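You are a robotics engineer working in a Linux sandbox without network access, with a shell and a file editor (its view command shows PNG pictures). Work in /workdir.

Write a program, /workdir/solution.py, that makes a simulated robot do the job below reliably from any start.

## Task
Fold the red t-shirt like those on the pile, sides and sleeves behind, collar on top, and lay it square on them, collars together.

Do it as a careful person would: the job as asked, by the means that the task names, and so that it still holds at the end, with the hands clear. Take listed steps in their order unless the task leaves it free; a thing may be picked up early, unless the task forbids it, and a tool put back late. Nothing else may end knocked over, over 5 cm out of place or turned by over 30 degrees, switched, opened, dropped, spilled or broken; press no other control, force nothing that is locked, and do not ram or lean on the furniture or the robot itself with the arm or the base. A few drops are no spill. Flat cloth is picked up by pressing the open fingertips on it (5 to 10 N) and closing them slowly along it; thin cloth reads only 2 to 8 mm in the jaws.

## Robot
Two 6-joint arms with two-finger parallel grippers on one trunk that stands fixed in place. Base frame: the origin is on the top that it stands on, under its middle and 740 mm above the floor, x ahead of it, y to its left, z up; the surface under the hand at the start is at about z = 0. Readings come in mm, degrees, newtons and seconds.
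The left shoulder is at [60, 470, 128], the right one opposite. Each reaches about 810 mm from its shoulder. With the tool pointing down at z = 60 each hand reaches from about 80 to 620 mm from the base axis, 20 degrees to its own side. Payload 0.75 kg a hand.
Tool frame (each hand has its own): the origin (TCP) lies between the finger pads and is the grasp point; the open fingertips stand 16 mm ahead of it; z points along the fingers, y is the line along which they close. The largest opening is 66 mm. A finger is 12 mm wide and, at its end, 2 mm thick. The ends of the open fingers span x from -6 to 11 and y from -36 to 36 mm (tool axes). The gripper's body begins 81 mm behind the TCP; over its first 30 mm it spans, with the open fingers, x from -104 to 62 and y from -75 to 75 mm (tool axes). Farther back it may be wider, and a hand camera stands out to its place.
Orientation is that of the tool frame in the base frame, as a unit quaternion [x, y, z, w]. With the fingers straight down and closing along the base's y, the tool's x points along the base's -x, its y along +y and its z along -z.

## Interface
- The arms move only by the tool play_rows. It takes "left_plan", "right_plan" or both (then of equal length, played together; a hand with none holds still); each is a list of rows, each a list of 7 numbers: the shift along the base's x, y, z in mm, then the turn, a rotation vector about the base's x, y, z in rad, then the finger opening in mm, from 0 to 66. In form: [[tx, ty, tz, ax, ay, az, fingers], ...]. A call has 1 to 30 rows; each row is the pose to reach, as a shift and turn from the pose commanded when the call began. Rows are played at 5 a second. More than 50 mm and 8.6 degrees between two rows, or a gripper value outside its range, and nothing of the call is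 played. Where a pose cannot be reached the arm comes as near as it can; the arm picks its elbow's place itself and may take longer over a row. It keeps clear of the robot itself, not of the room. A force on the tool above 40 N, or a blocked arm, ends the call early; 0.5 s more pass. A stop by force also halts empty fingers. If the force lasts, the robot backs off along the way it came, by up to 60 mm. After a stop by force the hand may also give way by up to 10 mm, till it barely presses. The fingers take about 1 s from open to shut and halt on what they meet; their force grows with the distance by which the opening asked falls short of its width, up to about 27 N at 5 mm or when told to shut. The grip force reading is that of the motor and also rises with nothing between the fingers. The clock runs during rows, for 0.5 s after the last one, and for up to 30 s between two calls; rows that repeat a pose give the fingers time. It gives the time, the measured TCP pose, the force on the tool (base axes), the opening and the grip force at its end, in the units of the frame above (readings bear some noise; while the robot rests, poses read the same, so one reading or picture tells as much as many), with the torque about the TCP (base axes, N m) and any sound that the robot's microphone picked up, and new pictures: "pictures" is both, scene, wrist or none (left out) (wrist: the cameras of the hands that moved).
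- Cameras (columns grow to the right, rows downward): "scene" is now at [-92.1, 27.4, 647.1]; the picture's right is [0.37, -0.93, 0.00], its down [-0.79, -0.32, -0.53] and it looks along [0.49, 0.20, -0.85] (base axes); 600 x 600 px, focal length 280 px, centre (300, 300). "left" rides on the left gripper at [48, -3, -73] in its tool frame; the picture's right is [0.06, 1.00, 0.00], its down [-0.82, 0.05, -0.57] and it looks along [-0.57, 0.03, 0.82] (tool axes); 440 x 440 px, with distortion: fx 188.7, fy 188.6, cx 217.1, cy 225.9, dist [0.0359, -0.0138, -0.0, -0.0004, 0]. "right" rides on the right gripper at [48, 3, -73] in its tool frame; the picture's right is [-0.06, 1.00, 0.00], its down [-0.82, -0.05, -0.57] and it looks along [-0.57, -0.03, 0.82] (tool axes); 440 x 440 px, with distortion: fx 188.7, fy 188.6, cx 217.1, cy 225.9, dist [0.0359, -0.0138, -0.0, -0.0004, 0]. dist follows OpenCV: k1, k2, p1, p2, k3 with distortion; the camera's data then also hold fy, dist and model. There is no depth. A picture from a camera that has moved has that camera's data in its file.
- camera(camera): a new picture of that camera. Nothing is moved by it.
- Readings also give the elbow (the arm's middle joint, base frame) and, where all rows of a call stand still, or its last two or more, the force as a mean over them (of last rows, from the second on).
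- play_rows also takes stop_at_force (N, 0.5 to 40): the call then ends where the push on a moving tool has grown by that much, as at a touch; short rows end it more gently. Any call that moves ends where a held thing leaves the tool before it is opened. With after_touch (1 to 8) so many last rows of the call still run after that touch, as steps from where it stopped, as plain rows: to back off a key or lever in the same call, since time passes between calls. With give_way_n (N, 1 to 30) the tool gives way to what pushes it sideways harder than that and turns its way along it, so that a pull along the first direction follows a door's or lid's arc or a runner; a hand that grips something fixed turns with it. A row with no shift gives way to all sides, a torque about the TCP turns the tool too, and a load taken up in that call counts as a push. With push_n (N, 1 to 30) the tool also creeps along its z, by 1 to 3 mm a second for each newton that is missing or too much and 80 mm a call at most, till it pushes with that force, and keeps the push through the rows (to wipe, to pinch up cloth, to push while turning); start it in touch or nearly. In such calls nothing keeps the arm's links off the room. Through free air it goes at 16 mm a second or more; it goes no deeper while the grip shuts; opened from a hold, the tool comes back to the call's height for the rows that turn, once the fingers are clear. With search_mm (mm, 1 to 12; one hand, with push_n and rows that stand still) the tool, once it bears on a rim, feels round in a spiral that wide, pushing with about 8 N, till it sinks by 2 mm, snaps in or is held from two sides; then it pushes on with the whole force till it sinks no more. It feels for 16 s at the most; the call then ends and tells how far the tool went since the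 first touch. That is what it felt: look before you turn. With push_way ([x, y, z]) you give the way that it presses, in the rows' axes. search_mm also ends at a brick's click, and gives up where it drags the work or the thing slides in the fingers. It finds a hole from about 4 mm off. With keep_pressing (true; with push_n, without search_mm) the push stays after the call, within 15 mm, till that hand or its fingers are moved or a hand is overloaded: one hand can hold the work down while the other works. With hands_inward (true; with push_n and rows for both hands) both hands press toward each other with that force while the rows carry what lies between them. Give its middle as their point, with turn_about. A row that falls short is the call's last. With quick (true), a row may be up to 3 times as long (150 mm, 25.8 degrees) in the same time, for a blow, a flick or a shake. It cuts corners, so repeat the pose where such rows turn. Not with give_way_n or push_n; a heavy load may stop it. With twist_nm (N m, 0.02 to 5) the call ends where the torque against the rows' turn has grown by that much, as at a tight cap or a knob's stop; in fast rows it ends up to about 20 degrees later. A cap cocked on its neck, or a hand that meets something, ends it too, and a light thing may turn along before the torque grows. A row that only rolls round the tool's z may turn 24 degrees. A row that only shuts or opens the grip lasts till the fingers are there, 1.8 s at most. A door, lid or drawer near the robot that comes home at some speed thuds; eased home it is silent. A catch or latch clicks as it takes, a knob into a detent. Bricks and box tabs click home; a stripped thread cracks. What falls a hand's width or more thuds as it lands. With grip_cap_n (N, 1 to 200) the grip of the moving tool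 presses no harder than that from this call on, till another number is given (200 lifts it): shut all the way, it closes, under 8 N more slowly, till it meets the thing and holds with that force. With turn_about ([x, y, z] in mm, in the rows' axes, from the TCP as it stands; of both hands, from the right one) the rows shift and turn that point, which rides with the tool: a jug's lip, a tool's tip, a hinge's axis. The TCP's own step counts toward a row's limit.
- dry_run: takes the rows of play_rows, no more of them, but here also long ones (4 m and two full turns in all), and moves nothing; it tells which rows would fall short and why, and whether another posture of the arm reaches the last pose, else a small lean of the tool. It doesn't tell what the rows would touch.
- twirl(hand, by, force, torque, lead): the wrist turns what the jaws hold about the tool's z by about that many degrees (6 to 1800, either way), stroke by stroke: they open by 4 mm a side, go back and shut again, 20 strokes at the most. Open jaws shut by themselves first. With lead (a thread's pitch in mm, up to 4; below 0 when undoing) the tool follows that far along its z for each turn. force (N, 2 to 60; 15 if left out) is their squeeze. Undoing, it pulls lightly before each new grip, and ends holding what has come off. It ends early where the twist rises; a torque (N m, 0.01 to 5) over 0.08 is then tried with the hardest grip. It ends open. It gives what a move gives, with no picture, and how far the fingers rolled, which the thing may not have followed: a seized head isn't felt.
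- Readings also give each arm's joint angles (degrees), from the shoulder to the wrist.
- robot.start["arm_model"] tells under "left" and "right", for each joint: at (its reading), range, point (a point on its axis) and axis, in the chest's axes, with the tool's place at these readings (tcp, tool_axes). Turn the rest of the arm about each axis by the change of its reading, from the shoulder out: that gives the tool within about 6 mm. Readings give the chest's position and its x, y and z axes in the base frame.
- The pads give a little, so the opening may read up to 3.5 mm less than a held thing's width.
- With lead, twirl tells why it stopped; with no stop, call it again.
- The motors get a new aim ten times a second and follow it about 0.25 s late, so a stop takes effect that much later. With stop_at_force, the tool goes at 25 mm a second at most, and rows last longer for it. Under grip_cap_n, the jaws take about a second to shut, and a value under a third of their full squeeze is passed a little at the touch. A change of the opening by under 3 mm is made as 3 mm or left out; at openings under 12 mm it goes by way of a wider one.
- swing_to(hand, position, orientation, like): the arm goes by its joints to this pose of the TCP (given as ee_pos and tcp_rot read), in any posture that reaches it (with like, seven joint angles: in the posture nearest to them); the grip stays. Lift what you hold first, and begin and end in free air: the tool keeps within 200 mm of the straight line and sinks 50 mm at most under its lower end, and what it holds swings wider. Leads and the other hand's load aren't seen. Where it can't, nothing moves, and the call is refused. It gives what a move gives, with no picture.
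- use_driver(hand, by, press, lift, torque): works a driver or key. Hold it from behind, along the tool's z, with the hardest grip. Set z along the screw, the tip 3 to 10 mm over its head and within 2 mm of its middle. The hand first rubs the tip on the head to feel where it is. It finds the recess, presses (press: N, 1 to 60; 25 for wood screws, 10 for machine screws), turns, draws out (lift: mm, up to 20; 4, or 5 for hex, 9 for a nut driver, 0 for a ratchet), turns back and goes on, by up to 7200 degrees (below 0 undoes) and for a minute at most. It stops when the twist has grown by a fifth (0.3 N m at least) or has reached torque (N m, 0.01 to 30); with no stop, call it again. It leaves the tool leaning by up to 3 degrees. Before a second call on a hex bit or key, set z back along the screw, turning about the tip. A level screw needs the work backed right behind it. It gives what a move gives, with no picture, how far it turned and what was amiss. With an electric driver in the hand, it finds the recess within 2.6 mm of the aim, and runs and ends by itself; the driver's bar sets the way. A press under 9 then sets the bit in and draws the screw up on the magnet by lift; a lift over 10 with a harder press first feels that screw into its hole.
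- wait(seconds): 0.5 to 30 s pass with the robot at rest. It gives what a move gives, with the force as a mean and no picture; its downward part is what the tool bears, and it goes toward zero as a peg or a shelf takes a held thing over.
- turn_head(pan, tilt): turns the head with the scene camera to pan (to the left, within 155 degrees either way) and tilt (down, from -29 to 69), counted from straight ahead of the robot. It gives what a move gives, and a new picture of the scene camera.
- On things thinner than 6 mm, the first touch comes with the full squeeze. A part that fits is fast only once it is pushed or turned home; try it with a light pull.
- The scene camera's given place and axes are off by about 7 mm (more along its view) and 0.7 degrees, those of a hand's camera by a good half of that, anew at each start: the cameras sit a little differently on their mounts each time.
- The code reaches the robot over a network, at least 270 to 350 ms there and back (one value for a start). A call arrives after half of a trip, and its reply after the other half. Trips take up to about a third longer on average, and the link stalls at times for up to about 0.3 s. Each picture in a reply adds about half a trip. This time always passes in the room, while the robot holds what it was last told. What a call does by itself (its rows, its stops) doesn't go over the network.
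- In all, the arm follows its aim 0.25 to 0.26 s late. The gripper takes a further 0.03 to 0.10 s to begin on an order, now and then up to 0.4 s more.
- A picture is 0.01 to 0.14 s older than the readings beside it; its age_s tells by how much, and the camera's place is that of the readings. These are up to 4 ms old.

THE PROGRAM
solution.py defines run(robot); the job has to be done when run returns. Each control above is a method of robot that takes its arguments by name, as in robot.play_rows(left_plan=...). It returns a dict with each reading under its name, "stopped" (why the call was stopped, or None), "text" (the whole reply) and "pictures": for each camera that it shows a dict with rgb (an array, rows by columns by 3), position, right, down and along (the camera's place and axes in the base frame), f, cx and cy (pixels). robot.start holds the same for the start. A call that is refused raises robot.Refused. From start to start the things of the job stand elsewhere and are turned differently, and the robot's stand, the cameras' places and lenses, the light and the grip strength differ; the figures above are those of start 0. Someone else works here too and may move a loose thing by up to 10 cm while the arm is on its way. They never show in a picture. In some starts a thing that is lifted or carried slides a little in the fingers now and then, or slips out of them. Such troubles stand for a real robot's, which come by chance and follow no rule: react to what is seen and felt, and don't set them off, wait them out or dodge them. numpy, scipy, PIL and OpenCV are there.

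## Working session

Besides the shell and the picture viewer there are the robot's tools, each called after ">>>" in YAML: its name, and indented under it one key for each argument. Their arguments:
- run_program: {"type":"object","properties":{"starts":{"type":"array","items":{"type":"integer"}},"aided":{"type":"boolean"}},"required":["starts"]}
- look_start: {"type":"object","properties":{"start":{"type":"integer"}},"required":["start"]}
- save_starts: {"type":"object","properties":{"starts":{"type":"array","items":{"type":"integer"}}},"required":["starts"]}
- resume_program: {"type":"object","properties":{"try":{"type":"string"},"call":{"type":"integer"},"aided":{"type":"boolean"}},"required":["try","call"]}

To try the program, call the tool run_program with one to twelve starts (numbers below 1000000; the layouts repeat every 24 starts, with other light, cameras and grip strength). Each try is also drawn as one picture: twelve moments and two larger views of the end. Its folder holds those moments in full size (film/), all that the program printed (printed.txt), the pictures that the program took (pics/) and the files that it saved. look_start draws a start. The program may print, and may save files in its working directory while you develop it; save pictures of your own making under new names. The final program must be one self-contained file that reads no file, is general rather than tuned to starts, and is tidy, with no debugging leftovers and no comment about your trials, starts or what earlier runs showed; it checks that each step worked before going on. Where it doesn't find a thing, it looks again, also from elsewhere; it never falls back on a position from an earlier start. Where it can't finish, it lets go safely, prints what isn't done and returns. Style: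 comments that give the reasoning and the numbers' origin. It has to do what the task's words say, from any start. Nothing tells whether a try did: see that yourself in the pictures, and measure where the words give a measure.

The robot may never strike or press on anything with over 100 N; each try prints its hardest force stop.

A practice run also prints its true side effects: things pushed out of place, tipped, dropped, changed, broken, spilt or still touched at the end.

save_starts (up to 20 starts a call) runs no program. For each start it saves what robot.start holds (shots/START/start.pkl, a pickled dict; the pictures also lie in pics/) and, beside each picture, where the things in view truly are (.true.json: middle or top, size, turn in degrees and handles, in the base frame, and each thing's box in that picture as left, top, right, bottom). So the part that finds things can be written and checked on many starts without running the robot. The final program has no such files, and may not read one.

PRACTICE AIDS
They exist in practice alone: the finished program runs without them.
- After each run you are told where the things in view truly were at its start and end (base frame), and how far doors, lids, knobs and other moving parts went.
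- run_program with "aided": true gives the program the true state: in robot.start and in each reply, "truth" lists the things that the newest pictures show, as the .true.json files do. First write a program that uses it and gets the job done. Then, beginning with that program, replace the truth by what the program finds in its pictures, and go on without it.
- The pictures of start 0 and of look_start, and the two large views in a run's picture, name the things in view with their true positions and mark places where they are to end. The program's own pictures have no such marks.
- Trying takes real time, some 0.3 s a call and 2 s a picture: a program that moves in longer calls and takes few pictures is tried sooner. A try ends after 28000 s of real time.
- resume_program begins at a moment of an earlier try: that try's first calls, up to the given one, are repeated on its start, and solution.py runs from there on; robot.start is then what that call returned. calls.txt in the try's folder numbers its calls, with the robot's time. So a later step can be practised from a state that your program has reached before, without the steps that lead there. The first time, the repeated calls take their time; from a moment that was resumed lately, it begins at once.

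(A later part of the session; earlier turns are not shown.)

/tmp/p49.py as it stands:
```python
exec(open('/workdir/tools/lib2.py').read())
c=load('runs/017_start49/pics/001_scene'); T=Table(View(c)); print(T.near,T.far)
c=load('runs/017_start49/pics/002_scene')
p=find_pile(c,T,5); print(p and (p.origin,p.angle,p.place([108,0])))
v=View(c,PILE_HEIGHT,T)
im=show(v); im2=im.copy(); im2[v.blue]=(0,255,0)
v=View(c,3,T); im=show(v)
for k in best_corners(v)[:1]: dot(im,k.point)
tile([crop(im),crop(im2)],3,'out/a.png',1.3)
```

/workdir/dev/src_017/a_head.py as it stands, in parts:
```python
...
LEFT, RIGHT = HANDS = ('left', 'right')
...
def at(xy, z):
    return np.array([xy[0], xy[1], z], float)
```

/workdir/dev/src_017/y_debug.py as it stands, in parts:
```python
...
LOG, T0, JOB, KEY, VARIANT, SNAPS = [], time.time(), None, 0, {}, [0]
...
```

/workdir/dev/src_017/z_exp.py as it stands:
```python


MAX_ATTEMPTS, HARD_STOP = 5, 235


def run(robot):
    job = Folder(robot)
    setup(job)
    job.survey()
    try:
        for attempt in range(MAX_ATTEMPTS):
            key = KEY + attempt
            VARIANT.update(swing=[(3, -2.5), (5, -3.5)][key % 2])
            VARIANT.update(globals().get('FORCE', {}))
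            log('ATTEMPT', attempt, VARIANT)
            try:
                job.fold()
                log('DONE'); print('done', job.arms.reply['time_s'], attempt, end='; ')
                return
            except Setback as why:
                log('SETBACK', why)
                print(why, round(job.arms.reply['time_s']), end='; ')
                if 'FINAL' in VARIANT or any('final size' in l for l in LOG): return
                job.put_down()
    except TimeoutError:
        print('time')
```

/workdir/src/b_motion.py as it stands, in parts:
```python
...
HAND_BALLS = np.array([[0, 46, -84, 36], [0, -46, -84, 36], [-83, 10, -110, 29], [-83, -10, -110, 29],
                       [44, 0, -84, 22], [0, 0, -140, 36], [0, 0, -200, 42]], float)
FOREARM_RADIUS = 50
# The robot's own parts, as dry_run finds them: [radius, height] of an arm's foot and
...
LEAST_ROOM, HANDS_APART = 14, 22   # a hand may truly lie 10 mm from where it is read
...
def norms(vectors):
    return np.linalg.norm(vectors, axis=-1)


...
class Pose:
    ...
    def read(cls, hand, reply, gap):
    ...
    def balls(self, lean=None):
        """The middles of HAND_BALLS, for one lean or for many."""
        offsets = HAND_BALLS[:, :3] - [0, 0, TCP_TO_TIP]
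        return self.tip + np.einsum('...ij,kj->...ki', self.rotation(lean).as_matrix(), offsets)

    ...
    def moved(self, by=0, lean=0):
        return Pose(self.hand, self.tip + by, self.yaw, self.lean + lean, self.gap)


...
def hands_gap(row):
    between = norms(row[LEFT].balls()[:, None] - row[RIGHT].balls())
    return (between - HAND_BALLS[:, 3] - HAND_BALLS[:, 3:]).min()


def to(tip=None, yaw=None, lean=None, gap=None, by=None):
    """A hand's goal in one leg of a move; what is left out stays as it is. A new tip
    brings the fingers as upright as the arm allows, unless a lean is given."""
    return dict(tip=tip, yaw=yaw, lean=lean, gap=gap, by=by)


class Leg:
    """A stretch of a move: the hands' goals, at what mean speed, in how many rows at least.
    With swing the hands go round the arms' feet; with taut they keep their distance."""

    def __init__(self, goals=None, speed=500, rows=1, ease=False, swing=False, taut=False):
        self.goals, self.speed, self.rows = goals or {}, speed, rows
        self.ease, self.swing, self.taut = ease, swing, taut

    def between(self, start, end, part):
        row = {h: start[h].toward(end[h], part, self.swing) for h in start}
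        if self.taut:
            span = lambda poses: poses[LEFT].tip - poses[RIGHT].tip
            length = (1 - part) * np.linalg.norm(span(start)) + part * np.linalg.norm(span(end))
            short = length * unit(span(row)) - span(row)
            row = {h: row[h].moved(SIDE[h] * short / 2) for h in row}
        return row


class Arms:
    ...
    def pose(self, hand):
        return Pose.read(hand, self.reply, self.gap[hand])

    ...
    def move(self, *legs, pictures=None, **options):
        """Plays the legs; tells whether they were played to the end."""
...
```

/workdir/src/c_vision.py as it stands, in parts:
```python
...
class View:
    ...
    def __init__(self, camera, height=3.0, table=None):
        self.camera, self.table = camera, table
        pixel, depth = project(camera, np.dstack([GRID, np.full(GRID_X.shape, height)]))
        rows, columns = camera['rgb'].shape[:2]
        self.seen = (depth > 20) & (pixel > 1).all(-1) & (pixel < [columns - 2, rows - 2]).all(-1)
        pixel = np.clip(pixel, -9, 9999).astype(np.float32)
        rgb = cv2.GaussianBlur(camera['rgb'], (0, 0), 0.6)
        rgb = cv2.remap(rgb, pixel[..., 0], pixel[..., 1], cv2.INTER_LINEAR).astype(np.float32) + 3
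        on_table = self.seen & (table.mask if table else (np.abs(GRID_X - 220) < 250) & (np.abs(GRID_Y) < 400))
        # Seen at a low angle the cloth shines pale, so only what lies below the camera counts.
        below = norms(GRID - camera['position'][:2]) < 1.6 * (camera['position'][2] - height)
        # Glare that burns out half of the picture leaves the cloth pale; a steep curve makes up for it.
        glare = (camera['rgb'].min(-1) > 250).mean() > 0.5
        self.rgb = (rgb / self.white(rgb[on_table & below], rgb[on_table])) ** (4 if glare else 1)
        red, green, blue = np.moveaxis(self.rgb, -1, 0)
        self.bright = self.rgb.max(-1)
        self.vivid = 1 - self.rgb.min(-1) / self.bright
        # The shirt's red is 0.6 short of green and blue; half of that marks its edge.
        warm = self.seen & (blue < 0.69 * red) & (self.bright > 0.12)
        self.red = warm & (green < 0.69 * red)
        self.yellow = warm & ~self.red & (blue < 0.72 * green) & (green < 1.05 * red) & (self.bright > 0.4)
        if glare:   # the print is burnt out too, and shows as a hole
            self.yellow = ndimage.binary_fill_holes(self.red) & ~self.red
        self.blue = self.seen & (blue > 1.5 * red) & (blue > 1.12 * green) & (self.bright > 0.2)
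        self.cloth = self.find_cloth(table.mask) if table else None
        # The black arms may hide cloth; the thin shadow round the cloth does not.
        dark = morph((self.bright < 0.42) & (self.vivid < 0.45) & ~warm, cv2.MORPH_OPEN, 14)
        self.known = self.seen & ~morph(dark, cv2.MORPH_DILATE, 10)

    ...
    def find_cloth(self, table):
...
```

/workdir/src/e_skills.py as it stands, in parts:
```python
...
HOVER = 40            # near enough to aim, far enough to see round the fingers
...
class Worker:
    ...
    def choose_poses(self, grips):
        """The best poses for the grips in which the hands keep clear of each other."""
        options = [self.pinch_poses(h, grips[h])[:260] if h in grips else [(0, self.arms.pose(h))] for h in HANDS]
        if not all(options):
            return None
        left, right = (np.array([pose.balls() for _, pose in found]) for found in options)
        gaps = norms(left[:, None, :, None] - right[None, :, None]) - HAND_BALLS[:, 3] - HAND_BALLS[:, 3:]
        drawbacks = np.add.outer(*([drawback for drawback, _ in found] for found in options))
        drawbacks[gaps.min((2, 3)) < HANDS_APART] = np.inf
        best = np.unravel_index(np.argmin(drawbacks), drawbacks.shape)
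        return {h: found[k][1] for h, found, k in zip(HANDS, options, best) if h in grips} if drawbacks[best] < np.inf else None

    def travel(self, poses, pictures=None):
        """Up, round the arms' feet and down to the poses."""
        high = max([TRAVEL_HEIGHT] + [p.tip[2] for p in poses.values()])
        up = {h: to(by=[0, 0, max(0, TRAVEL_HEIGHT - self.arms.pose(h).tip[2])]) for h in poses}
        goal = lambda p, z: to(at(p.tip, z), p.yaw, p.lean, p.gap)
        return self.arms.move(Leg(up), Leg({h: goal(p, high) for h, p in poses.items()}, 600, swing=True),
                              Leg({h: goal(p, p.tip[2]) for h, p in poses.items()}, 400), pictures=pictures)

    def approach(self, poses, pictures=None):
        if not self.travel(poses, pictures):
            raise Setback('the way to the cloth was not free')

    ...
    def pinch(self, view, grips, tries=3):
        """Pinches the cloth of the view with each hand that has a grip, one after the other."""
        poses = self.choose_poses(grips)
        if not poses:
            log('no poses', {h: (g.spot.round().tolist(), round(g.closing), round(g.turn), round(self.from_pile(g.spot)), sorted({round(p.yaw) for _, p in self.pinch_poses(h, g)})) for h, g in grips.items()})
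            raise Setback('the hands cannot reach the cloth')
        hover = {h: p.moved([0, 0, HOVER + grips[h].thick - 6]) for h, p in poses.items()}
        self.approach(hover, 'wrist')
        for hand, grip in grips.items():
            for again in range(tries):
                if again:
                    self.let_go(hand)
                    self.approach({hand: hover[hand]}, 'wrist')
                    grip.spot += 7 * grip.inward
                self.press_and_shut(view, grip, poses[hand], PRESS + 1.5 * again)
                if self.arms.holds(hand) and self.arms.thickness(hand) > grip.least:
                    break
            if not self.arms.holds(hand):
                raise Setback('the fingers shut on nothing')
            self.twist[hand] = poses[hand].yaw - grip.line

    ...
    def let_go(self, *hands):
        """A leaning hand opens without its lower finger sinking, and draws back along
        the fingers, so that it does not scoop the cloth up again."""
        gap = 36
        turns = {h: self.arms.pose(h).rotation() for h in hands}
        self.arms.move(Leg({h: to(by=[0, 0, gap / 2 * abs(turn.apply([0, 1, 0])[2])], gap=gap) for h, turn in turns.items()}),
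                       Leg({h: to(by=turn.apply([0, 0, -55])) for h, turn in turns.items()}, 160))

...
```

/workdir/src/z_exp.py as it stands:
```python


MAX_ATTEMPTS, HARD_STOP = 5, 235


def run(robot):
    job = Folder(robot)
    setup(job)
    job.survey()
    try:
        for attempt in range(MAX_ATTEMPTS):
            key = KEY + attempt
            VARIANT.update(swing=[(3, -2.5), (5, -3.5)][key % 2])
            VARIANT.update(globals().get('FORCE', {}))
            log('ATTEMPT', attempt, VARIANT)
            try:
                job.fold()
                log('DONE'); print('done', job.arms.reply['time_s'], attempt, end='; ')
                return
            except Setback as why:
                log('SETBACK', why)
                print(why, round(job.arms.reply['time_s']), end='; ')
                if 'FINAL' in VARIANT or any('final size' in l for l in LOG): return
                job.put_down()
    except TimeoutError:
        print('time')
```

View /workdir/out/a.png

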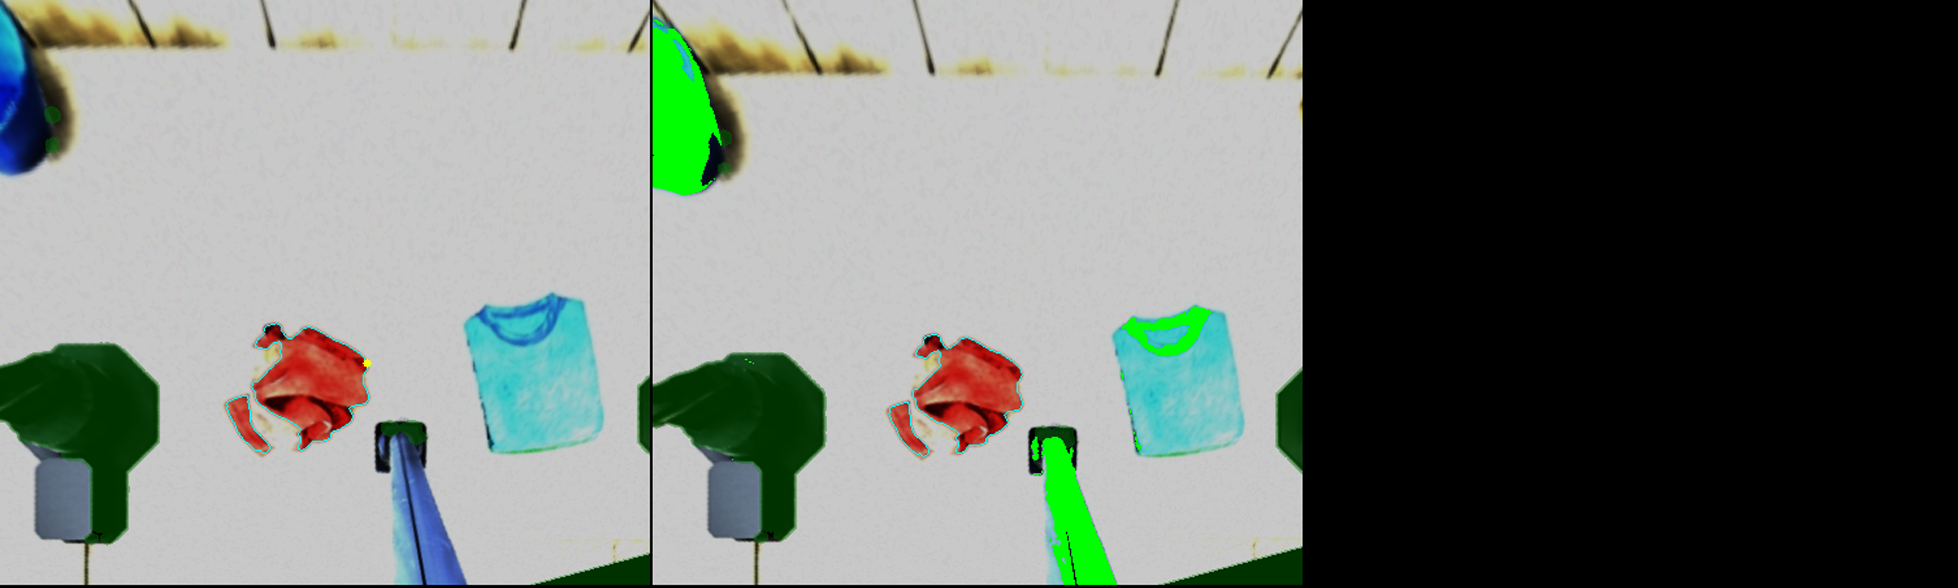

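```bash
cd /workdir; python3 - <<'E'
def sub(f,a,b,n=1):
    s=open(f).read(); assert s.count(a)==n,(f,a,s.count(a)); open(f,'w').write(s.replace(a,b))
f='src/c_vision.py'
sub(f,"""        if glare:   # the print is burnt out too, and shows as a hole
            self.yellow = ndimage.binary_fill_holes(self.red) & ~self.red
""","")
sub(f,"""        self.cloth = self.find_cloth(table.mask) if table""","""        if glare:   # the print burns out to a hole, and the pile to turquoise
            self.yellow = ndimage.binary_fill_holes(self.red) & ~self.red
            self.blue = self.seen & (blue > 1.25 * red) & (self.bright > 0.2)
        self.cloth = self.find_cloth(table.mask) if table""")
f='src/z_exp.py'
sub(f,"            VARIANT.update(swing=[(3, -2.5), (5, -3.5)][key % 2])\n","")
E
python3 /tmp/p49.py; tools/build.sh; sed -n 1,200p tools/mock.py; (time python3 tools/mockall.py) 2>&1 | cut -c1-200
```

```text
-218.0 624.0
(array([ 225.05874735, -167.85260436]), np.float64(-168.53098343762753), array([ 119.21525116, -189.32710817]))
built
import sys,os,json,pickle,numpy as np,cv2,math,time
from scipy.spatial.transform import Rotation as Rot
D='/tmp/mock'+os.environ.get('SLOT',''); os.makedirs(D,exist_ok=True); os.chdir(D)
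if os.path.exists('log.txt'): os.remove('log.txt')
S={}; exec(compile(open('/workdir/solution.py').read(),'/workdir/solution.py','exec'),S)
B={}; exec(open('/workdir/dev/base1.py').read(),B)
FAR=float(sys.argv[1]) if len(sys.argv)>1 else 620
PILE=[float(x) for x in sys.argv[2:5]] or [150,-180,10]
G=S['GRID']; paint=S['paint']; Frame=S['Frame']
scene=json.load(open('/workdir/runs/007_start9/pics/001_scene.json'))
def load(f):
    c=json.load(open(f+'.json')); c['rgb']=cv2.imread(f+'.png')[:,:,::-1].copy(); return c
T9=S['Table'](S['View'](load('/workdir/runs/007_start9/pics/001_scene')))
def mask(n,dx=0,dy=0):
    m=S['View'](load(f'/workdir/runs/007_start9/pics/{n}_scene'),3,T9).cloth
    return np.roll(m,(-dx//2,-dy//2),(0,1))
ROOM=S['Room'](); ROOM.wall=FAR; ROOM.pile=Frame(np.array(PILE[:2])+108*S['way'](PILE[2]),PILE[2]+180)
class Mock:
    class Refused(Exception): pass
    def __init__(s):
        st=pickle.load(open('/workdir/shots/9/start.pkl','rb')); s.wcam={h:st['pictures'][h] for h in('left','right')}
        s.p={h:np.array(st[h+'_ee_pos']) for h in s.wcam}; s.R={h:Rot.from_quat(st[h+'_tcp_rot']) for h in s.wcam}
        s.rel={h:{k:s.R[h].inv().apply(np.array(s.wcam[h][k])-(s.p[h] if k=='position' else 0)) for k in('position','right','down','along')} for h in s.wcam}
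        s.g={h:66 for h in s.wcam}; s.t=0; s.cloth=mask('001'); s.sun=None; s.start=s.reply(['scene'])
    def render(s,cam):
        tex=np.full(G.shape[:2]+(3,),200,np.uint8); tex[G[...,0]>FAR]=(150,140,120); tex[G[...,0]<FAR-750]=(160,100,100)
        tex[s.cloth]=(150,55,55)
        if s.sun is not None: tex[np.linalg.norm(G-s.sun,axis=-1)<35]=(210,180,80)
        n=600 if 'dist' not in cam or cam['dist'] is None else 440
        u,v=np.meshgrid(np.arange(n),np.arange(n)); x=(u-cam['cx'])/cam['f']; y=(v-cam['cy'])/cam['f']
        d=np.array(cam['along'])+x[...,None]*np.array(cam['right'])+y[...,None]*np.array(cam['down']); p=np.array(cam['position'])
        def lay(tex,z,border):
            P=p+d*((z-p[2])/np.minimum(d[...,2],-1e-3))[...,None]; c=np.clip(S['to_cell'](P),-99,9999).astype(np.float32)
            return cv2.remap(tex,c[...,0],c[...,1],cv2.INTER_LINEAR,borderValue=border)
        im=lay(tex,3,(150,140,120))
        f=Frame(np.array(PILE[:2])+108*S['way'](PILE[2]),PILE[2]+180)
        if p[2]>45: im[lay(paint(f.place(S['FOLDED'])).astype(np.uint8),40,0)>0]=(60,100,180)
        if p[2]>65 and getattr(s,'top',None) is not None: im[lay(s.top.astype(np.uint8),58,0)>0]=(150,55,55)
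        return dict(cam,rgb=im)
    def reply(s,pics=()):
        r=dict(time_s=s.t,stopped=None,text='',pictures={})
        for h in s.p:
            r.update({h+'_ee_pos':s.p[h].tolist(),h+'_tcp_rot':s.R[h].as_quat().tolist(),h+'_grip_width':s.g[h] or 3.5,h+'_force':[0,0,0],h+'_finger_force':0})
        for n in pics:
            cam=scene if n=='scene' else dict(s.wcam[n],**{k:s.R[n].apply(v)+(s.p[n] if k=='position' else 0) for k,v in s.rel[n].items()})
            r['pictures'][n]=s.render(cam)
        return r
    def turn_head(s,pan,tilt): s.t+=1.5; return s.reply(['scene'])
    def camera(s,camera): return s.reply([camera])
    def wait(s,seconds): s.t+=seconds; return s.reply()
    def play_rows(s,left_plan=None,right_plan=None,pictures=None,quick=False,**kw):
        plans={h:p for h,p in(('left',left_plan),('right',right_plan)) if p}
        if 'stop_at_force' in kw: plans={h:p[:2] for h,p in plans.items()}
        p0=dict(s.p);R0=dict(s.R); n=len(next(iter(plans.values()))); assert 1<=n<=30
        k=3 if quick else 1; worst={}
        def note(key,val):
            if key not in worst or val<worst[key][0]: worst[key]=(val,i,{h:s.p[h].round().tolist() for h in plans})
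        for i in range(n):
            for h,pl in plans.items():
                p=p0[h]+pl[i][:3]; R=Rot.from_rotvec(pl[i][3:6])*R0[h]
                assert np.linalg.norm(p-s.p[h])<=50*k and np.degrees((R*s.R[h].inv()).magnitude())<=8.6*k,(h,i,p,s.p[h])
                s.p[h],s.R[h],s.g[h]=p,R,pl[i][6]; assert 0<=pl[i][6]<=66
                q=B['ik'](h,p,R)
                if q is None: note(h+' UNREACHABLE',-1)
                else:
                    if q[4]<12: note(h+' wrist near straight',q[4])
                    if q[4]>122 or abs(q[5])>172 or abs(q[3])>80 or not -100<q[1]<68 or q[2]>172: note(h+' joints %s'%q.round(),-1)
            r=s.reply(); P={h:S['Pose'].read(h,r,0) for h in s.p}
            for h in plans:
                room=P[h].margins(P[h].lean[None],ROOM)[1][0]
                if room<10: note(h+' room',round(room))
            if S['hands_gap'](P)<17: note('hands',round(S['hands_gap'](P)))
        for key,v in list(worst.items())[:4]: S['log']('   !!',key,v)
        if n>=29: S['log']('   .. rows',n)
        s.t+=n/5+0.9
        return s.reply({None:[],'scene':['scene'],'wrist':list(plans),'both':['scene',*plans]}[pictures])
m=Mock(); st=S['state']; N=[0]
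way=S['way']; az=S['azimuth']
if os.environ.get('FORCE'): S['FORCE']=eval(os.environ['FORCE'])
def state(job,tag,*hands):
    st(job,tag,*hands); L,R=job.place_of('left')[:2],job.place_of('right')[:2]; tag=tag.split()[0]; mid=(L+R)/2; h=az(L-R)
    if tag=='trailed': m.cloth=mask('006',-40,20)
    if tag=='away':
        m.sun=None; m.cloth=paint(Frame(mid+[170,0],180).place(S['SHIRT']))&(G[...,0]<mid[0]-10)
    if tag=='toward':
        f=Frame([0,0],-136); hold=f.place([423,96]); f=Frame(R-hold-[40,0],f.angle)
        m.cloth=paint(f.place(S['SHIRT']))&(G[...,0]>mid[0]-10); m.sun=f.place(S['PRINT'])
    if tag=='laid':
        f=Frame(mid,h+180); f=Frame(mid,h+180-2.5); m.f=Frame(f.place([-234,80]),f.angle); m.sun=None
        m.cloth=paint(m.f.place(S['ONE_SIDE_IN']))
    if tag=='flap': m.cloth=paint(m.f.place(S['STRIP']+[0,13]))
    if tag=='slid':
        sp=np.array(S['V']('spot',[95,15])); f=Frame(L,h+180-az([350,-35]-sp)); m.f=Frame(f.place([7,0]-sp),f.angle); m.cloth=paint(m.f.place(S['STRIP']))
    if tag=='halved': m.cloth=paint(m.f.place(S['FOLDED']))
    if tag=='placed':
        m.cloth=np.zeros_like(m.cloth); m.top=paint(Frame(mid+190*way(h-90),h+90).place(S['FOLDED']))
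    if 'scene' in job.arms.reply['pictures']: job.arms.reply=m.reply(['scene'])
S['state']=state
S['MAX_ATTEMPTS']=1
t0=time.time()
try: S['run'](m)
finally: print(open('log.txt').read()); print('cpu',time.time()-t0)
== 0 670 [255.0, -141.0] -9.0
113.9 #43 leans [(75, [0.0, -32.0]), (75, [-5.0, 22.0])] 56
141.4 #57    !! hands (15, 2, {'right': [254.0, 28.0, 39.0]})
144.5 #58    !! hands (15, 0, {'right': [254.0, 28.0, 39.0]})
147.5 #60    !! hands (11, 2, {'right': [251.0, 33.0, 39.0]})
161.7 #64 leans [array([ 18., -22.]), array([39., 18.])] 25
== 1 620 [118.0, -197.0] 11.0
112.1 #43 leans [(75, [-1.0, -29.0]), (75, [-8.0, 15.0])] 31
146.1 #60    !! hands (14, 1, {'right': [243.0, 23.0, 44.0]})
160.1 #64 leans [array([ -2., -24.]), array([33., 14.])] 23
== 2 570 [176.0, -184.0] 26.0
114.5 #43 leans [(67, [-9.0, -36.0]), (55, [1.0, 11.0])] 33
148.9 #60    !! hands (16, 1, {'right': [201.0, 31.0, 44.0]})
163.1 #64 leans [array([ 12., -28.]), array([28., 23.])] 23
== 3 670 [182.0, -163.0] -2.0
112.9 #43 leans [(-102, [8.0, -29.0]), (78, [-3.0, 26.0])] 26
140.8 #57    !! hands (16, 2, {'right': [268.0, -4.0, 39.0]})
143.9 #58    !! hands (16, 0, {'right': [268.0, -4.0, 39.0]})
146.9 #60    !! hands (13, 2, {'right': [263.0, 2.0, 39.0]})
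160.7 #64 leans [array([ 10., -19.]), array([36., 19.])] 23
== 4 570 [79.0, -213.0] -7.0
111.9 #43 leans [(67, [-18.0, -36.0]), (55, [9.0, -1.0])] 26
121.5 #47    !! hands (10, 2, {'left': [271.0, 74.0, 94.0]})
123.0 #48    !! hands (5, 0, {'left': [271.0, 74.0, 141.0]})
127.6 #50    !! hands (7, 2, {'left': [266.0, 73.0, 94.0]})
129.1 #51    !! hands (1, 0, {'left': [266.0, 73.0, 141.0]})
139.8 #57    !! hands (14, 2, {'right': [200.0, -17.0, 37.0]})
142.9 #58    !! hands (14, 0, {'right': [200.0, -17.0, 37.0]})
145.9 #60    !! hands (11, 2, {'right': [199.0, -11.0, 37.0]})
160.3 #64 leans [array([-11., -22.]), array([36.,  4.])] 29
== 5 620 [240, -82] -23.0
114.9 #43 leans [(67, [18.0, -19.0]), (61, [25.0, 15.0])] 25
142.8 #57    !! hands (17, 2, {'right': [248.0, 82.0, 39.0]})
145.9 #58    !! hands (17, 0, {'right': [248.0, 82.0, 39.0]})
148.9 #60    !! hands (11, 2, {'right': [246.0, 90.0, 39.0]})
163.3 #64 leans [array([ 16., -34.]), array([29., 14.])] 33
== 6 620 [215.0, -131.0] 14.0
114.7 #43 leans [(71, [12.0, -23.0]), (71, [19.0, 14.0])] 25
148.9 #60    !! hands (16, 1, {'right': [239.0, 64.0, 44.0]})
163.1 #64 leans [array([ 16., -30.]), array([21., 33.])] 30
== 7 620 [30, -244] 4.0
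114.1 #43 leans [(-89, [15.0, -31.0]), (85, [30.0, 25.0])] 30
148.1 #60    !! hands (14, 2, {'right': [270.0, -77.0, 37.0]})
161.7 #64 leans [array([-28., -26.]), array([35.,  2.])] 30
== 8 620 [134.0, -191.0] 19.0
112.1 #43 leans [(75, [-1.0, -29.0]), (75, [-8.0, 15.0])] 31
118.6 #46    !! hands (12, 2, {'left': [286.0, 138.0, 37.0]})
121.7 #47    !! hands (12, 0, {'left': [286.0, 138.0, 37.0]})
124.7 #49    !! hands (7, 2, {'left': [280.0, 135.0, 37.0]})
127.8 #50    !! hands (7, 0, {'left': [280.0, 135.0, 37.0]})
130.8 #52    !! hands (3, 2, {'left': [274.0, 132.0, 37.0]})
133.9 #54    !! hands (8, 0, {'right': [253.0, 23.0, 54.0]})
137.0 #55    !! hands (-4, 2, {'right': [253.0, 23.0, 94.0]})
138.5 #56    !! hands (3, 2, {'right': [247.0, 19.0, 74.0]})
140.0 #57    !! hands (4, 0, {'right': [249.0, 29.0, 54.0]})
143.1 #58    !! hands (-9, 2, {'right': [249.0, 29.0, 94.0]})
144.6 #59    !! hands (3, 2, {'right': [247.0, 19.0, 74.0]})
146.1 #60    !! hands (0, 0, {'right': [247.0, 35.0, 54.0]})
160.1 #64 leans [array([ -0., -30.]), array([10., 13.])] 32
== 9 570 [78, -194] -2.0
111.9 #43 leans [(67, [-18.0, -36.0]), (55, [9.0, -1.0])] 26
146.3 #60    !! hands (15, 1, {'right': [200.0, -8.0, 44.0]})
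160.5 #64 leans [array([-12., -22.]), array([36., 11.])] 36
== 10 620 [70.0, -214.0] 2.0
113.5 #43 leans [(-82, [28.0, -26.0]), (86, [13.0, 28.0])] 23
147.5 #60    !! hands (16, 1, {'right': [271.0, -58.0, 43.0]})
161.1 #64 leans [array([-15., -26.]), array([35.,  9.])] 34
== 11 670 [78.0, -225.0] 3.0
114.1 #43 leans [(-94, [27.0, -27.0]), (86, [20.0, 29.0])] 25
148.1 #60    !! hands (13, 1, {'right': [264.0, -64.0, 43.0]})
161.7 #64 leans [array([-13., -28.]), array([34., 10.])] 34
== 12 570 [44, -224] 11.0
111.9 #43 leans [(67, [-18.0, -36.0]), (55, [9.0, -1.0])] 26
146.3 #60    !! hands (16, 2, {'right': [199.0, -11.0, 37.0]})
160.5 #64 leans [array([-25., -24.]), array([34.,  6.])] 27
== 13 520 [63, -195] -18.0
111.3 #43 leans [(61, [-15.0, -33.0]), (55, [6.0, 3.0])] 22
139.2 #57    !! hands (15, 2, {'right': [165.0, 11.0, 39.0]})
142.3 #58    !! hands (15, 0, {'right': [165.0, 11.0, 39.0]})
145.3 #60    !! hands (13, 2, {'right': [162.0, 16.0, 39.0]})
159.7 #64 leans [array([-14., -18.]), array([37.,  0.])] 28
== 14 620 [185.0, -183.0] 23.0
114.5 #43 leans [(75, [2.0, -31.0]), (75, [-7.0, 12.0])] 27
121.0 #46    !! hands (12, 2, {'left': [286.0, 138.0, 37.0]})
124.1 #47    !! hands (12, 0, {'left': [286.0, 138.0, 37.0]})
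127.1 #49    !! hands (7, 2, {'left': [280.0, 135.0, 37.0]})
130.2 #50    !! hands (7, 0, {'left': [280.0, 135.0, 37.0]})
133.2 #52    !! hands (1, 2, {'left': [272.0, 130.0, 37.0]})
136.3 #54    !! hands (6, 0, {'right': [253.0, 23.0, 54.0]})
139.4 #55    !! hands (-6, 2, {'right': [253.0, 23.0, 94.0]})
140.9 #56    !! hands (1, 2, {'right': [247.0, 19.0, 74.0]})
142.4 #57    !! hands (2, 0, {'right': [249.0, 29.0, 54.0]})
145.5 #58    !! hands (-11, 2, {'right': [249.0, 29.0, 94.0]})
147.0 #59    !! hands (1, 2, {'right': [247.0, 19.0, 74.0]})
148.5 #60    !! hands (-2, 0, {'right': [247.0, 35.0, 54.0]})
162.5 #64 leans [array([ 14., -27.]), array([20., 18.])] 35
== 15 620 [213.0, -150.0] 9.0
114.9 #43 leans [(75, [-1.0, -32.0]), (75, [-6.0, 14.0])] 34
121.4 #46    !! hands (14, 2, {'left': [287.0, 146.0, 37.0]})
124.5 #47    !! hands (14, 0, {'left': [287.0, 146.0, 37.0]})
127.5 #49    !! hands (8, 2, {'left': [281.0, 142.0, 37.0]})
130.6 #50    !! hands (8, 0, {'left': [281.0, 142.0, 37.0]})
133.6 #52    !! hands (5, 2, {'left': [275.0, 140.0, 37.0]})
136.7 #54    !! hands (9, 0, {'right': [253.0, 29.0, 54.0]})
139.8 #55    !! hands (-2, 2, {'right': [253.0, 29.0, 94.0]})
141.3 #56    !! hands (5, 2, {'right': [247.0, 25.0, 74.0]})
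142.8 #57    !! hands (5, 0, {'right': [249.0, 34.0, 54.0]})
145.9 #58    !! hands (-7, 2, {'right': [249.0, 34.0, 94.0]})
147.4 #59    !! hands (5, 2, {'right': [247.0, 25.0, 74.0]})
148.9 #60    !! hands (1, 0, {'right': [247.0, 41.0, 54.0]})
162.9 #64 leans [array([ 17., -24.]), array([14., 25.])] 37
== 16 570 [107.0, -203.0] -28.0
111.9 #43 leans [(67, [-18.0, -36.0]), (55, [9.0, -1.0])] 26
121.5 #47    !! hands (10, 2, {'left': [271.0, 74.0, 94.0]})
123.0 #48    !! hands (4, 0, {'left': [271.0, 74.0, 141.0]})
127.6 #50    !! hands (5, 2, {'left': [266.0, 71.0, 94.0]})
129.1 #51    !! hands (0, 0, {'left': [266.0, 71.0, 141.0]})
133.7 #54    !! hands (16, 2, {'right': [202.0, -24.0, 37.0]})
136.8 #55    !! hands (16, 0, {'right': [202.0, -24.0, 37.0]})
139.8 #57    !! hands (13, 2, {'right': [200.0, -17.0, 37.0]})
142.9 #58    !! hands (13, 0, {'right': [200.0, -17.0, 37.0]})
145.9 #60    !! hands (11, 2, {'right': [199.0, -11.0, 37.0]})
160.3 #64 leans [array([ -4., -24.]), array([38., -2.])] 24
== 17 670 [243.0, -93.0] -23.0
114.5 #43 leans [(67, [19.0, -20.0]), (67, [29.0, 13.0])] 23
142.4 #57    !! hands (16, 2, {'right': [264.0, 67.0, 39.0]})
145.5 #58    !! hands (16, 0, {'right': [264.0, 67.0, 39.0]})
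148.5 #60    !! hands (13, 2, {'right': [262.0, 73.0, 39.0]})
162.7 #64 leans [array([ 19., -28.]), array([33., 14.])] 28
== 18 620 [138.0, -198.0] 22.0
112.1 #43 leans [(75, [-1.0, -29.0]), (75, [-8.0, 15.0])] 31
146.1 #60    !! hands (14, 1, {'right': [243.0, 23.0, 44.0]})
160.1 #64 leans [array([  1., -30.]), array([30., 21.])] 33
== 19 620 [56, -186] -18.0
113.1 #43 leans [(-81, [30.0, -25.0]), (87, [15.0, 30.0])] 27
122.7 #47    !! hands (7, 2, {'left': [287.0, 61.0, 94.0]})
124.2 #48    !! hands (1, 0, {'left': [287.0, 61.0, 141.0]})
128.8 #50    !! hands (2, 2, {'left': [283.0, 55.0, 94.0]})
130.3 #51    !! hands (-4, 0, {'left': [283.0, 55.0, 141.0]})
134.9 #54    !! hands (16, 2, {'right': [281.0, -59.0, 37.0]})
138.0 #55    !! hands (16, 0, {'right': [281.0, -59.0, 37.0]})
141.0 #57    !! hands (13, 2, {'right': [277.0, -53.0, 37.0]})
144.1 #58    !! hands (13, 0, {'right': [277.0, -53.0, 37.0]})
147.1 #60    !! hands (11, 2, {'right': [271.0, -50.0, 37.0]})
160.7 #64 leans [array([-17., -13.]), array([37.,  0.])] 25
== 20 520 [6, -222] -18.0
111.3 #43 leans [(61, [-15.0, -33.0]), (55, [6.0, 3.0])] 22
139.2 #57    !! hands (15, 2, {'right': [165.0, 11.0, 39.0]})
142.3 #58    !! hands (15, 0, {'right': [165.0, 11.0, 39.0]})
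145.3 #60    !! hands (13, 2, {'right': [162.0, 16.0, 39.0]})
159.9 #64 leans [array([-32., -12.]), array([ 33., -11.])] 25
== 21 670 [208.0, -114.0] 2.0
115.3 #43 leans [(67, [17.0, -23.0]), (67, [29.0, 13.0])] 25
143.0 #57    !! hands (17, 2, {'right': [265.0, 58.0, 39.0]})
146.1 #58    !! hands (17, 0, {'right': [265.0, 58.0, 39.0]})
149.1 #60    !! hands (13, 2, {'right': [261.0, 65.0, 39.0]})
163.3 #64 leans [array([  9., -13.]), array([35., 25.])] 27
== 22 620 [92, -166] -2.0
112.1 #43 leans [(75, [-1.0, -29.0]), (75, [-8.0, 15.0])] 31
146.1 #60    !! hands (14, 1, {'right': [243.0, 23.0, 44.0]})
160.1 #64 leans [array([ -9., -18.]), array([36., 11.])] 25
== 23 620 [104.0, -200.0] 21.0
112.1 #43 leans [(75, [-1.0, -29.0]), (75, [-8.0, 15.0])] 31
146.1 #60    !! hands (15, 1, {'right': [242.0, 20.0, 43.0]})
160.1 #64 leans [array([ -9., -30.]), array([30., 20.])] 36

real	1m50.900s
user	3m29.942s
sys	0m7.146s
```

```bash
cd /workdir; python3 - <<'E'
def sub(f,a,b,n=1):
    s=open(f).read(); assert s.count(a)==n,(f,a,s.count(a)); open(f,'w').write(s.replace(a,b))
f='src/e_skills.py'
sub(f,"""        hover = {h: p.moved([0, 0, HOVER + grips[h].thick - 6]) for h, p in poses.items()}
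        self.approach(hover, 'wrist')
        for hand, grip in grips.items():
            for again in range(tries):
                if again:
                    self.let_go(hand)
                    self.approach({hand: hover[hand]}, 'wrist')
                    grip.spot += 7 * grip.inward
""","""        hover = lambda hand: poses[hand].moved([0, 0, HOVER + grips[hand].thick - 6])
        self.approach({h: hover(h) for h in grips}, 'wrist')
        for hand, grip in grips.items():
            for again in range(tries):
                if again:
                    self.let_go(hand)
                    # The fingers are 100 mm long; they swing inward and the hand stays clear of the other.
                    grip.spot += 7 * grip.inward
                    poses[hand] = poses[hand].moved(at(7 * grip.inward, 0), 4 * grip.inward)
                    self.arms.move(Leg({hand: to_pose(hover(hand))}, 150), Leg(), pictures='wrist')
""")
sub(f,"""        goal = lambda p, z: to(at(p.tip, z), p.yaw, p.lean, p.gap)
        return self.arms.move(Leg(up), Leg({h: goal(p, high) for h, p in poses.items()}, 600, swing=True),
                              Leg({h: goal(p, p.tip[2]) for h, p in poses.items()}, 400), pictures=pictures)
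""","""        over = {h: to_pose(p.moved([0, 0, high - p.tip[2]])) for h, p in poses.items()}
        return self.arms.move(Leg(up), Leg(over, 600, swing=True), Leg({h: to_pose(p) for h, p in poses.items()}, 400),
                              pictures=pictures)
""")
f='src/b_motion.py'
sub(f,"""class Leg:
""","""def to_pose(pose):
    return to(pose.tip, pose.yaw, pose.lean, pose.gap)


class Leg:
""")
f='tools/mock.py'
sub(f,"s.g[h] or 3.5,","s.g[h] or float(os.environ.get('THIN',5)),")
E
tools/build.sh; THIN=3.5 python3 tools/mockall.py 0 4 8 14 15 16 19 20 2>&1 | cut -c1-200
```

```text
built
== 0 670 [255.0, -141.0] -9.0
113.9 #43 leans [(75, [0.0, -32.0]), (75, [-5.0, 22.0])] 56
161.5 #64 leans [array([ 18., -22.]), array([39., 18.])] 25
== 4 570 [79.0, -213.0] -7.0
111.9 #43 leans [(67, [-18.0, -36.0]), (55, [9.0, -1.0])] 26
121.5 #47    !! hands (10, 2, {'left': [271.0, 74.0, 94.0]})
127.4 #50    !! hands (13, 2, {'left': [271.0, 74.0, 95.0]})
159.9 #64 leans [array([-11., -23.]), array([36.,  4.])] 29
== 8 620 [134.0, -191.0] 19.0
112.1 #43 leans [(75, [-1.0, -29.0]), (75, [-8.0, 15.0])] 31
118.6 #46    !! hands (12, 2, {'left': [286.0, 138.0, 37.0]})
121.7 #47    !! hands (12, 0, {'left': [286.0, 138.0, 37.0]})
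124.7 #49    !! hands (14, 2, {'left': [281.0, 135.0, 37.0]})
127.8 #50    !! hands (15, 0, {'left': [281.0, 135.0, 38.0]})
137.0 #55    !! hands (10, 2, {'right': [253.0, 23.0, 94.0]})
138.5 #56    !! hands (17, 0, {'right': [244.0, 24.0, 74.0]})
142.9 #58    !! hands (13, 2, {'right': [252.0, 24.0, 95.0]})
144.4 #59    !! hands (17, 0, {'right': [241.0, 29.0, 74.0]})
159.7 #64 leans [array([ -0., -30.]), array([10., 13.])] 31
== 14 620 [185.0, -183.0] 23.0
114.5 #43 leans [(75, [2.0, -31.0]), (75, [-7.0, 12.0])] 27
121.0 #46    !! hands (12, 2, {'left': [286.0, 138.0, 37.0]})
124.1 #47    !! hands (12, 0, {'left': [286.0, 138.0, 37.0]})
127.1 #49    !! hands (14, 2, {'left': [281.0, 135.0, 37.0]})
130.2 #50    !! hands (15, 0, {'left': [281.0, 135.0, 38.0]})
139.4 #55    !! hands (10, 2, {'right': [253.0, 23.0, 94.0]})
140.9 #56    !! hands (17, 0, {'right': [244.0, 24.0, 74.0]})
145.3 #58    !! hands (13, 2, {'right': [252.0, 24.0, 95.0]})
146.8 #59    !! hands (17, 0, {'right': [241.0, 30.0, 74.0]})
162.1 #64 leans [array([ 14., -26.]), array([20., 18.])] 34
== 15 620 [213.0, -150.0] 9.0
114.9 #43 leans [(75, [-1.0, -32.0]), (75, [-6.0, 14.0])] 34
121.4 #46    !! hands (14, 2, {'left': [287.0, 146.0, 37.0]})
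124.5 #47    !! hands (14, 0, {'left': [287.0, 146.0, 37.0]})
127.5 #49    !! hands (16, 2, {'left': [282.0, 143.0, 37.0]})
130.6 #50    !! hands (16, 0, {'left': [282.0, 143.0, 38.0]})
139.8 #55    !! hands (12, 2, {'right': [253.0, 29.0, 94.0]})
145.7 #58    !! hands (16, 2, {'right': [252.0, 30.0, 95.0]})
162.5 #64 leans [array([ 17., -24.]), array([14., 25.])] 37
== 16 570 [107.0, -203.0] -28.0
111.9 #43 leans [(67, [-18.0, -36.0]), (55, [9.0, -1.0])] 26
121.5 #47    !! hands (10, 2, {'left': [271.0, 74.0, 94.0]})
127.4 #50    !! hands (10, 2, {'left': [271.0, 72.0, 95.0]})
159.9 #64 leans [array([ -5., -25.]), array([38., -2.])] 26
== 19 620 [56, -186] -18.0
113.1 #43 leans [(-81, [30.0, -25.0]), (87, [15.0, 30.0])] 27
122.7 #47    !! hands (7, 2, {'left': [287.0, 61.0, 94.0]})
128.6 #50    !! hands (7, 2, {'left': [287.0, 58.0, 95.0]})
160.3 #64 leans [array([-21., -14.]), array([38.,  4.])] 38
== 20 520 [6, -222] -18.0
111.3 #43 leans [(61, [-15.0, -33.0]), (55, [6.0, 3.0])] 22
159.5 #64 leans [array([-32., -12.]), array([ 33., -11.])] 24
```

```bash
cd /workdir; python3 - <<'E'
def sub(f,a,b,n=1):
    s=open(f).read(); assert s.count(a)==n,(f,a,s.count(a)); open(f,'w').write(s.replace(a,b))
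f='src/e_skills.py'
sub(f,"""        gaps = norms(left[:, None, :, None] - right[None, :, None]) - HAND_BALLS[:, 3] - HAND_BALLS[:, 3:]
        drawbacks = np.add.outer(*([drawback for drawback, _ in found] for found in options))
        drawbacks[gaps.min((2, 3)) < HANDS_APART] = np.inf
""","""        gaps = lambda z: (norms(left[:, None, :, None] - right[None, :, None] + [0, 0, z]) - BALL_PAIRS).min((2, 3))
        drawbacks = np.add.outer(*([drawback for drawback, _ in found] for found in options))
        drawbacks += 5 * np.maximum(0, HANDS_APART - 4 - np.minimum(gaps(HOVER), gaps(-HOVER)))   # one pinches first
        drawbacks[gaps(0) < HANDS_APART] = np.inf
""")
f='src/b_motion.py'
sub(f,"FOREARM_RADIUS = 50","BALL_PAIRS = HAND_BALLS[:, 3] + HAND_BALLS[:, 3:]\nFOREARM_RADIUS = 50")
sub(f,"""    between = norms(row[LEFT].balls()[:, None] - row[RIGHT].balls())
    return (between - HAND_BALLS[:, 3] - HAND_BALLS[:, 3:]).min()
""","""    return (norms(row[LEFT].balls()[:, None] - row[RIGHT].balls()) - BALL_PAIRS).min()
""")
E
tools/build.sh; THIN=3.5 python3 tools/mockall.py 2>&1 | cut -c1-200 | awk '/^==/{printf "\n%s ", $0; next} /leans/{sub(/.*leans/,""); printf "%s |", $0; next} /!!/{printf " !!%s%s", $4,$5; next} {print}'; grep -E 'pinch (left|right)' /tmp/mock8/log.txt | tail -12 | cut -c1-100; tail -3 /tmp/mock8/log.txt | cut -c1-100
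```

```text
built

== 0 670 [255.0, -141.0] -9.0  [(75, [0.0, -32.0]), (75, [-5.0, 22.0])] 56 | [array([ 15., -17.]), array([39., 18.])] 23 |
== 1 620 [118.0, -197.0] 11.0  [(75, [-1.0, -29.0]), (75, [-8.0, 15.0])] 31 | [array([ -2., -22.]), array([33., 14.])] 24 |
== 2 570 [176.0, -184.0] 26.0  [(67, [-9.0, -36.0]), (55, [1.0, 11.0])] 33 | [array([ 12., -27.]), array([28., 23.])] 23 |
== 3 670 [182.0, -163.0] -2.0  [(-102, [8.0, -29.0]), (78, [-3.0, 26.0])] 26 | [array([ 10., -19.]), array([36., 19.])] 23 |
== 4 570 [79.0, -213.0] -7.0  [(67, [-18.0, -36.0]), (55, [9.0, -1.0])] 26 | [array([-10., -21.]), array([36.,  4.])] 23 |
== 5 620 [240, -82] -23.0  [(67, [18.0, -19.0]), (61, [25.0, 15.0])] 25 | [array([ 16., -34.]), array([29., 14.])] 35 |
== 6 620 [215.0, -131.0] 14.0  [(71, [12.0, -23.0]), (71, [19.0, 14.0])] 25 | [array([ 17., -27.]), array([25., 32.])] 24 |
== 7 620 [30, -244] 4.0  [(-89, [15.0, -31.0]), (85, [30.0, 25.0])] 30 | [array([-28., -26.]), array([35.,  2.])] 30 |
== 8 620 [134.0, -191.0] 19.0  [(75, [-1.0, -29.0]), (75, [-8.0, 15.0])] 31 | [array([  0., -26.]), array([31., 19.])] 28 |
== 9 570 [78, -194] -2.0  [(67, [-18.0, -36.0]), (55, [9.0, -1.0])] 26 | [array([-12., -22.]), array([36., 11.])] 36 |
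== 10 620 [70.0, -214.0] 2.0  [(-82, [28.0, -26.0]), (86, [13.0, 28.0])] 23 | [array([-16., -26.]), array([35.,  9.])] 33 |
== 11 670 [78.0, -225.0] 3.0  [(-94, [27.0, -27.0]), (86, [20.0, 29.0])] 25 | [array([-13., -28.]), array([34., 10.])] 34 |
== 12 570 [44, -224] 11.0  [(67, [-18.0, -36.0]), (55, [9.0, -1.0])] 26 | [array([-26., -24.]), array([34.,  6.])] 27 |
== 13 520 [63, -195] -18.0  [(67, [-15.0, -33.0]), (55, [6.0, 3.0])] 23 | [array([-15., -18.]), array([37.,  0.])] 28 |
== 14 620 [185.0, -183.0] 23.0  [(75, [2.0, -31.0]), (75, [-7.0, 12.0])] 27 | [array([ 14., -25.]), array([20., 18.])] 37 |
== 15 620 [213.0, -150.0] 9.0  [(75, [-1.0, -32.0]), (75, [-6.0, 14.0])] 34 | [array([  5., -20.]), array([33., 21.])] 27 |
== 16 570 [107.0, -203.0] -28.0  [(67, [-18.0, -36.0]), (55, [9.0, -1.0])] 26 | [array([ -6., -25.]), array([38., -2.])] 28 |
== 17 670 [243.0, -93.0] -23.0  [(67, [19.0, -20.0]), (67, [29.0, 13.0])] 23 | [array([ 19., -28.]), array([33., 14.])] 28 |
== 18 620 [138.0, -198.0] 22.0  [(75, [-1.0, -29.0]), (75, [-8.0, 15.0])] 31 | [array([  1., -29.]), array([30., 21.])] 36 |
== 19 620 [56, -186] -18.0  [(-81, [30.0, -25.0]), (87, [15.0, 30.0])] 27 | [array([-21., -13.]), array([38.,  4.])] 38 |
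== 20 520 [6, -222] -18.0  [(67, [-15.0, -33.0]), (55, [6.0, 3.0])] 23 | [array([-32., -12.]), array([ 33., -11.])] 24 |
== 21 670 [208.0, -114.0] 2.0  [(67, [17.0, -23.0]), (67, [29.0, 13.0])] 25 | [array([  9., -13.]), array([35., 25.])] 27 |
== 22 620 [92, -166] -2.0  [(75, [-1.0, -29.0]), (75, [-8.0, 15.0])] 31 | [array([ -9., -16.]), array([36., 11.])] 25 |
== 23 620 [104.0, -200.0] 21.0  [(75, [-1.0, -29.0]), (75, [-8.0, 15.0])] 31 | [array([ -9., -30.]), array([30., 20.])] 36 | 32.8 #12 pinch right [211.  62.] closing 90 yaw 0 [0. 0.] guess [0. 0.] shift [0. 0.]
 47.7 #17 pinch left [432. 186.] closing 122 yaw -148 [0. 0.] guess [0. 0.] shift [0. 0.]
 67.6 #24 pinch right [442. -40.] closing -3 yaw 87 [0. 0.] guess [0. 0.] shift [0. 0.]
 70.7 #26 pinch left [543. 257.] closing -3 yaw -43 [ 26. -24.] guess [0. 0.] shift [0. 0.]
 99.9 #38 pinch left [490.  68.] closing -15 yaw 75 [ -4. -13.] guess [0. 0.] shift [4. 0.]
103.0 #40 pinch right [461. -38.] closing -15 yaw 75 [ 7. 27.] guess [0. 0.] shift [ 4. -2.]
118.6 #46 pinch left [277. 125.] closing -16 yaw -106 [ -8. -27.] guess [ 1. -0.] shift [7. 6.]
124.7 #49 pinch left [271. 122.] closing -16 yaw -106 [-11. -29.] guess [5. 4.] shift [7. 6.]
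130.8 #52 pinch left [264. 118.] closing -16 yaw -106 [-15. -31.] guess [6. 5.] shift [6. 7.]
133.9 #54 pinch right [247.  19.] closing -16 yaw 80 [ 5. 28.] guess [ 0. -0.] shift [ 4. -4.]
140.0 #57 pinch right [243.  25.] closing -16 yaw 80 [ 3. 31.] guess [ 1. -1.] shift [ 5. -3.]
146.1 #60 pinch right [240.  32.] closing -16 yaw 80 [ 1. 35.] guess [ 2. -2.] shift [ 4. -4.]
165.1 #66 seen real 11
165.1 #66 final size [-5. -4.] turn 0 off [[14.0, 14.0, 8.0, 8.0], [-2.0, -6.0, -3.0, -7.0]] proud [
165.1 #67 SETBACK the chest is not on top
```

```bash
cd /workdir; cp -r src dev/src_018
```

```text
(no output)
```

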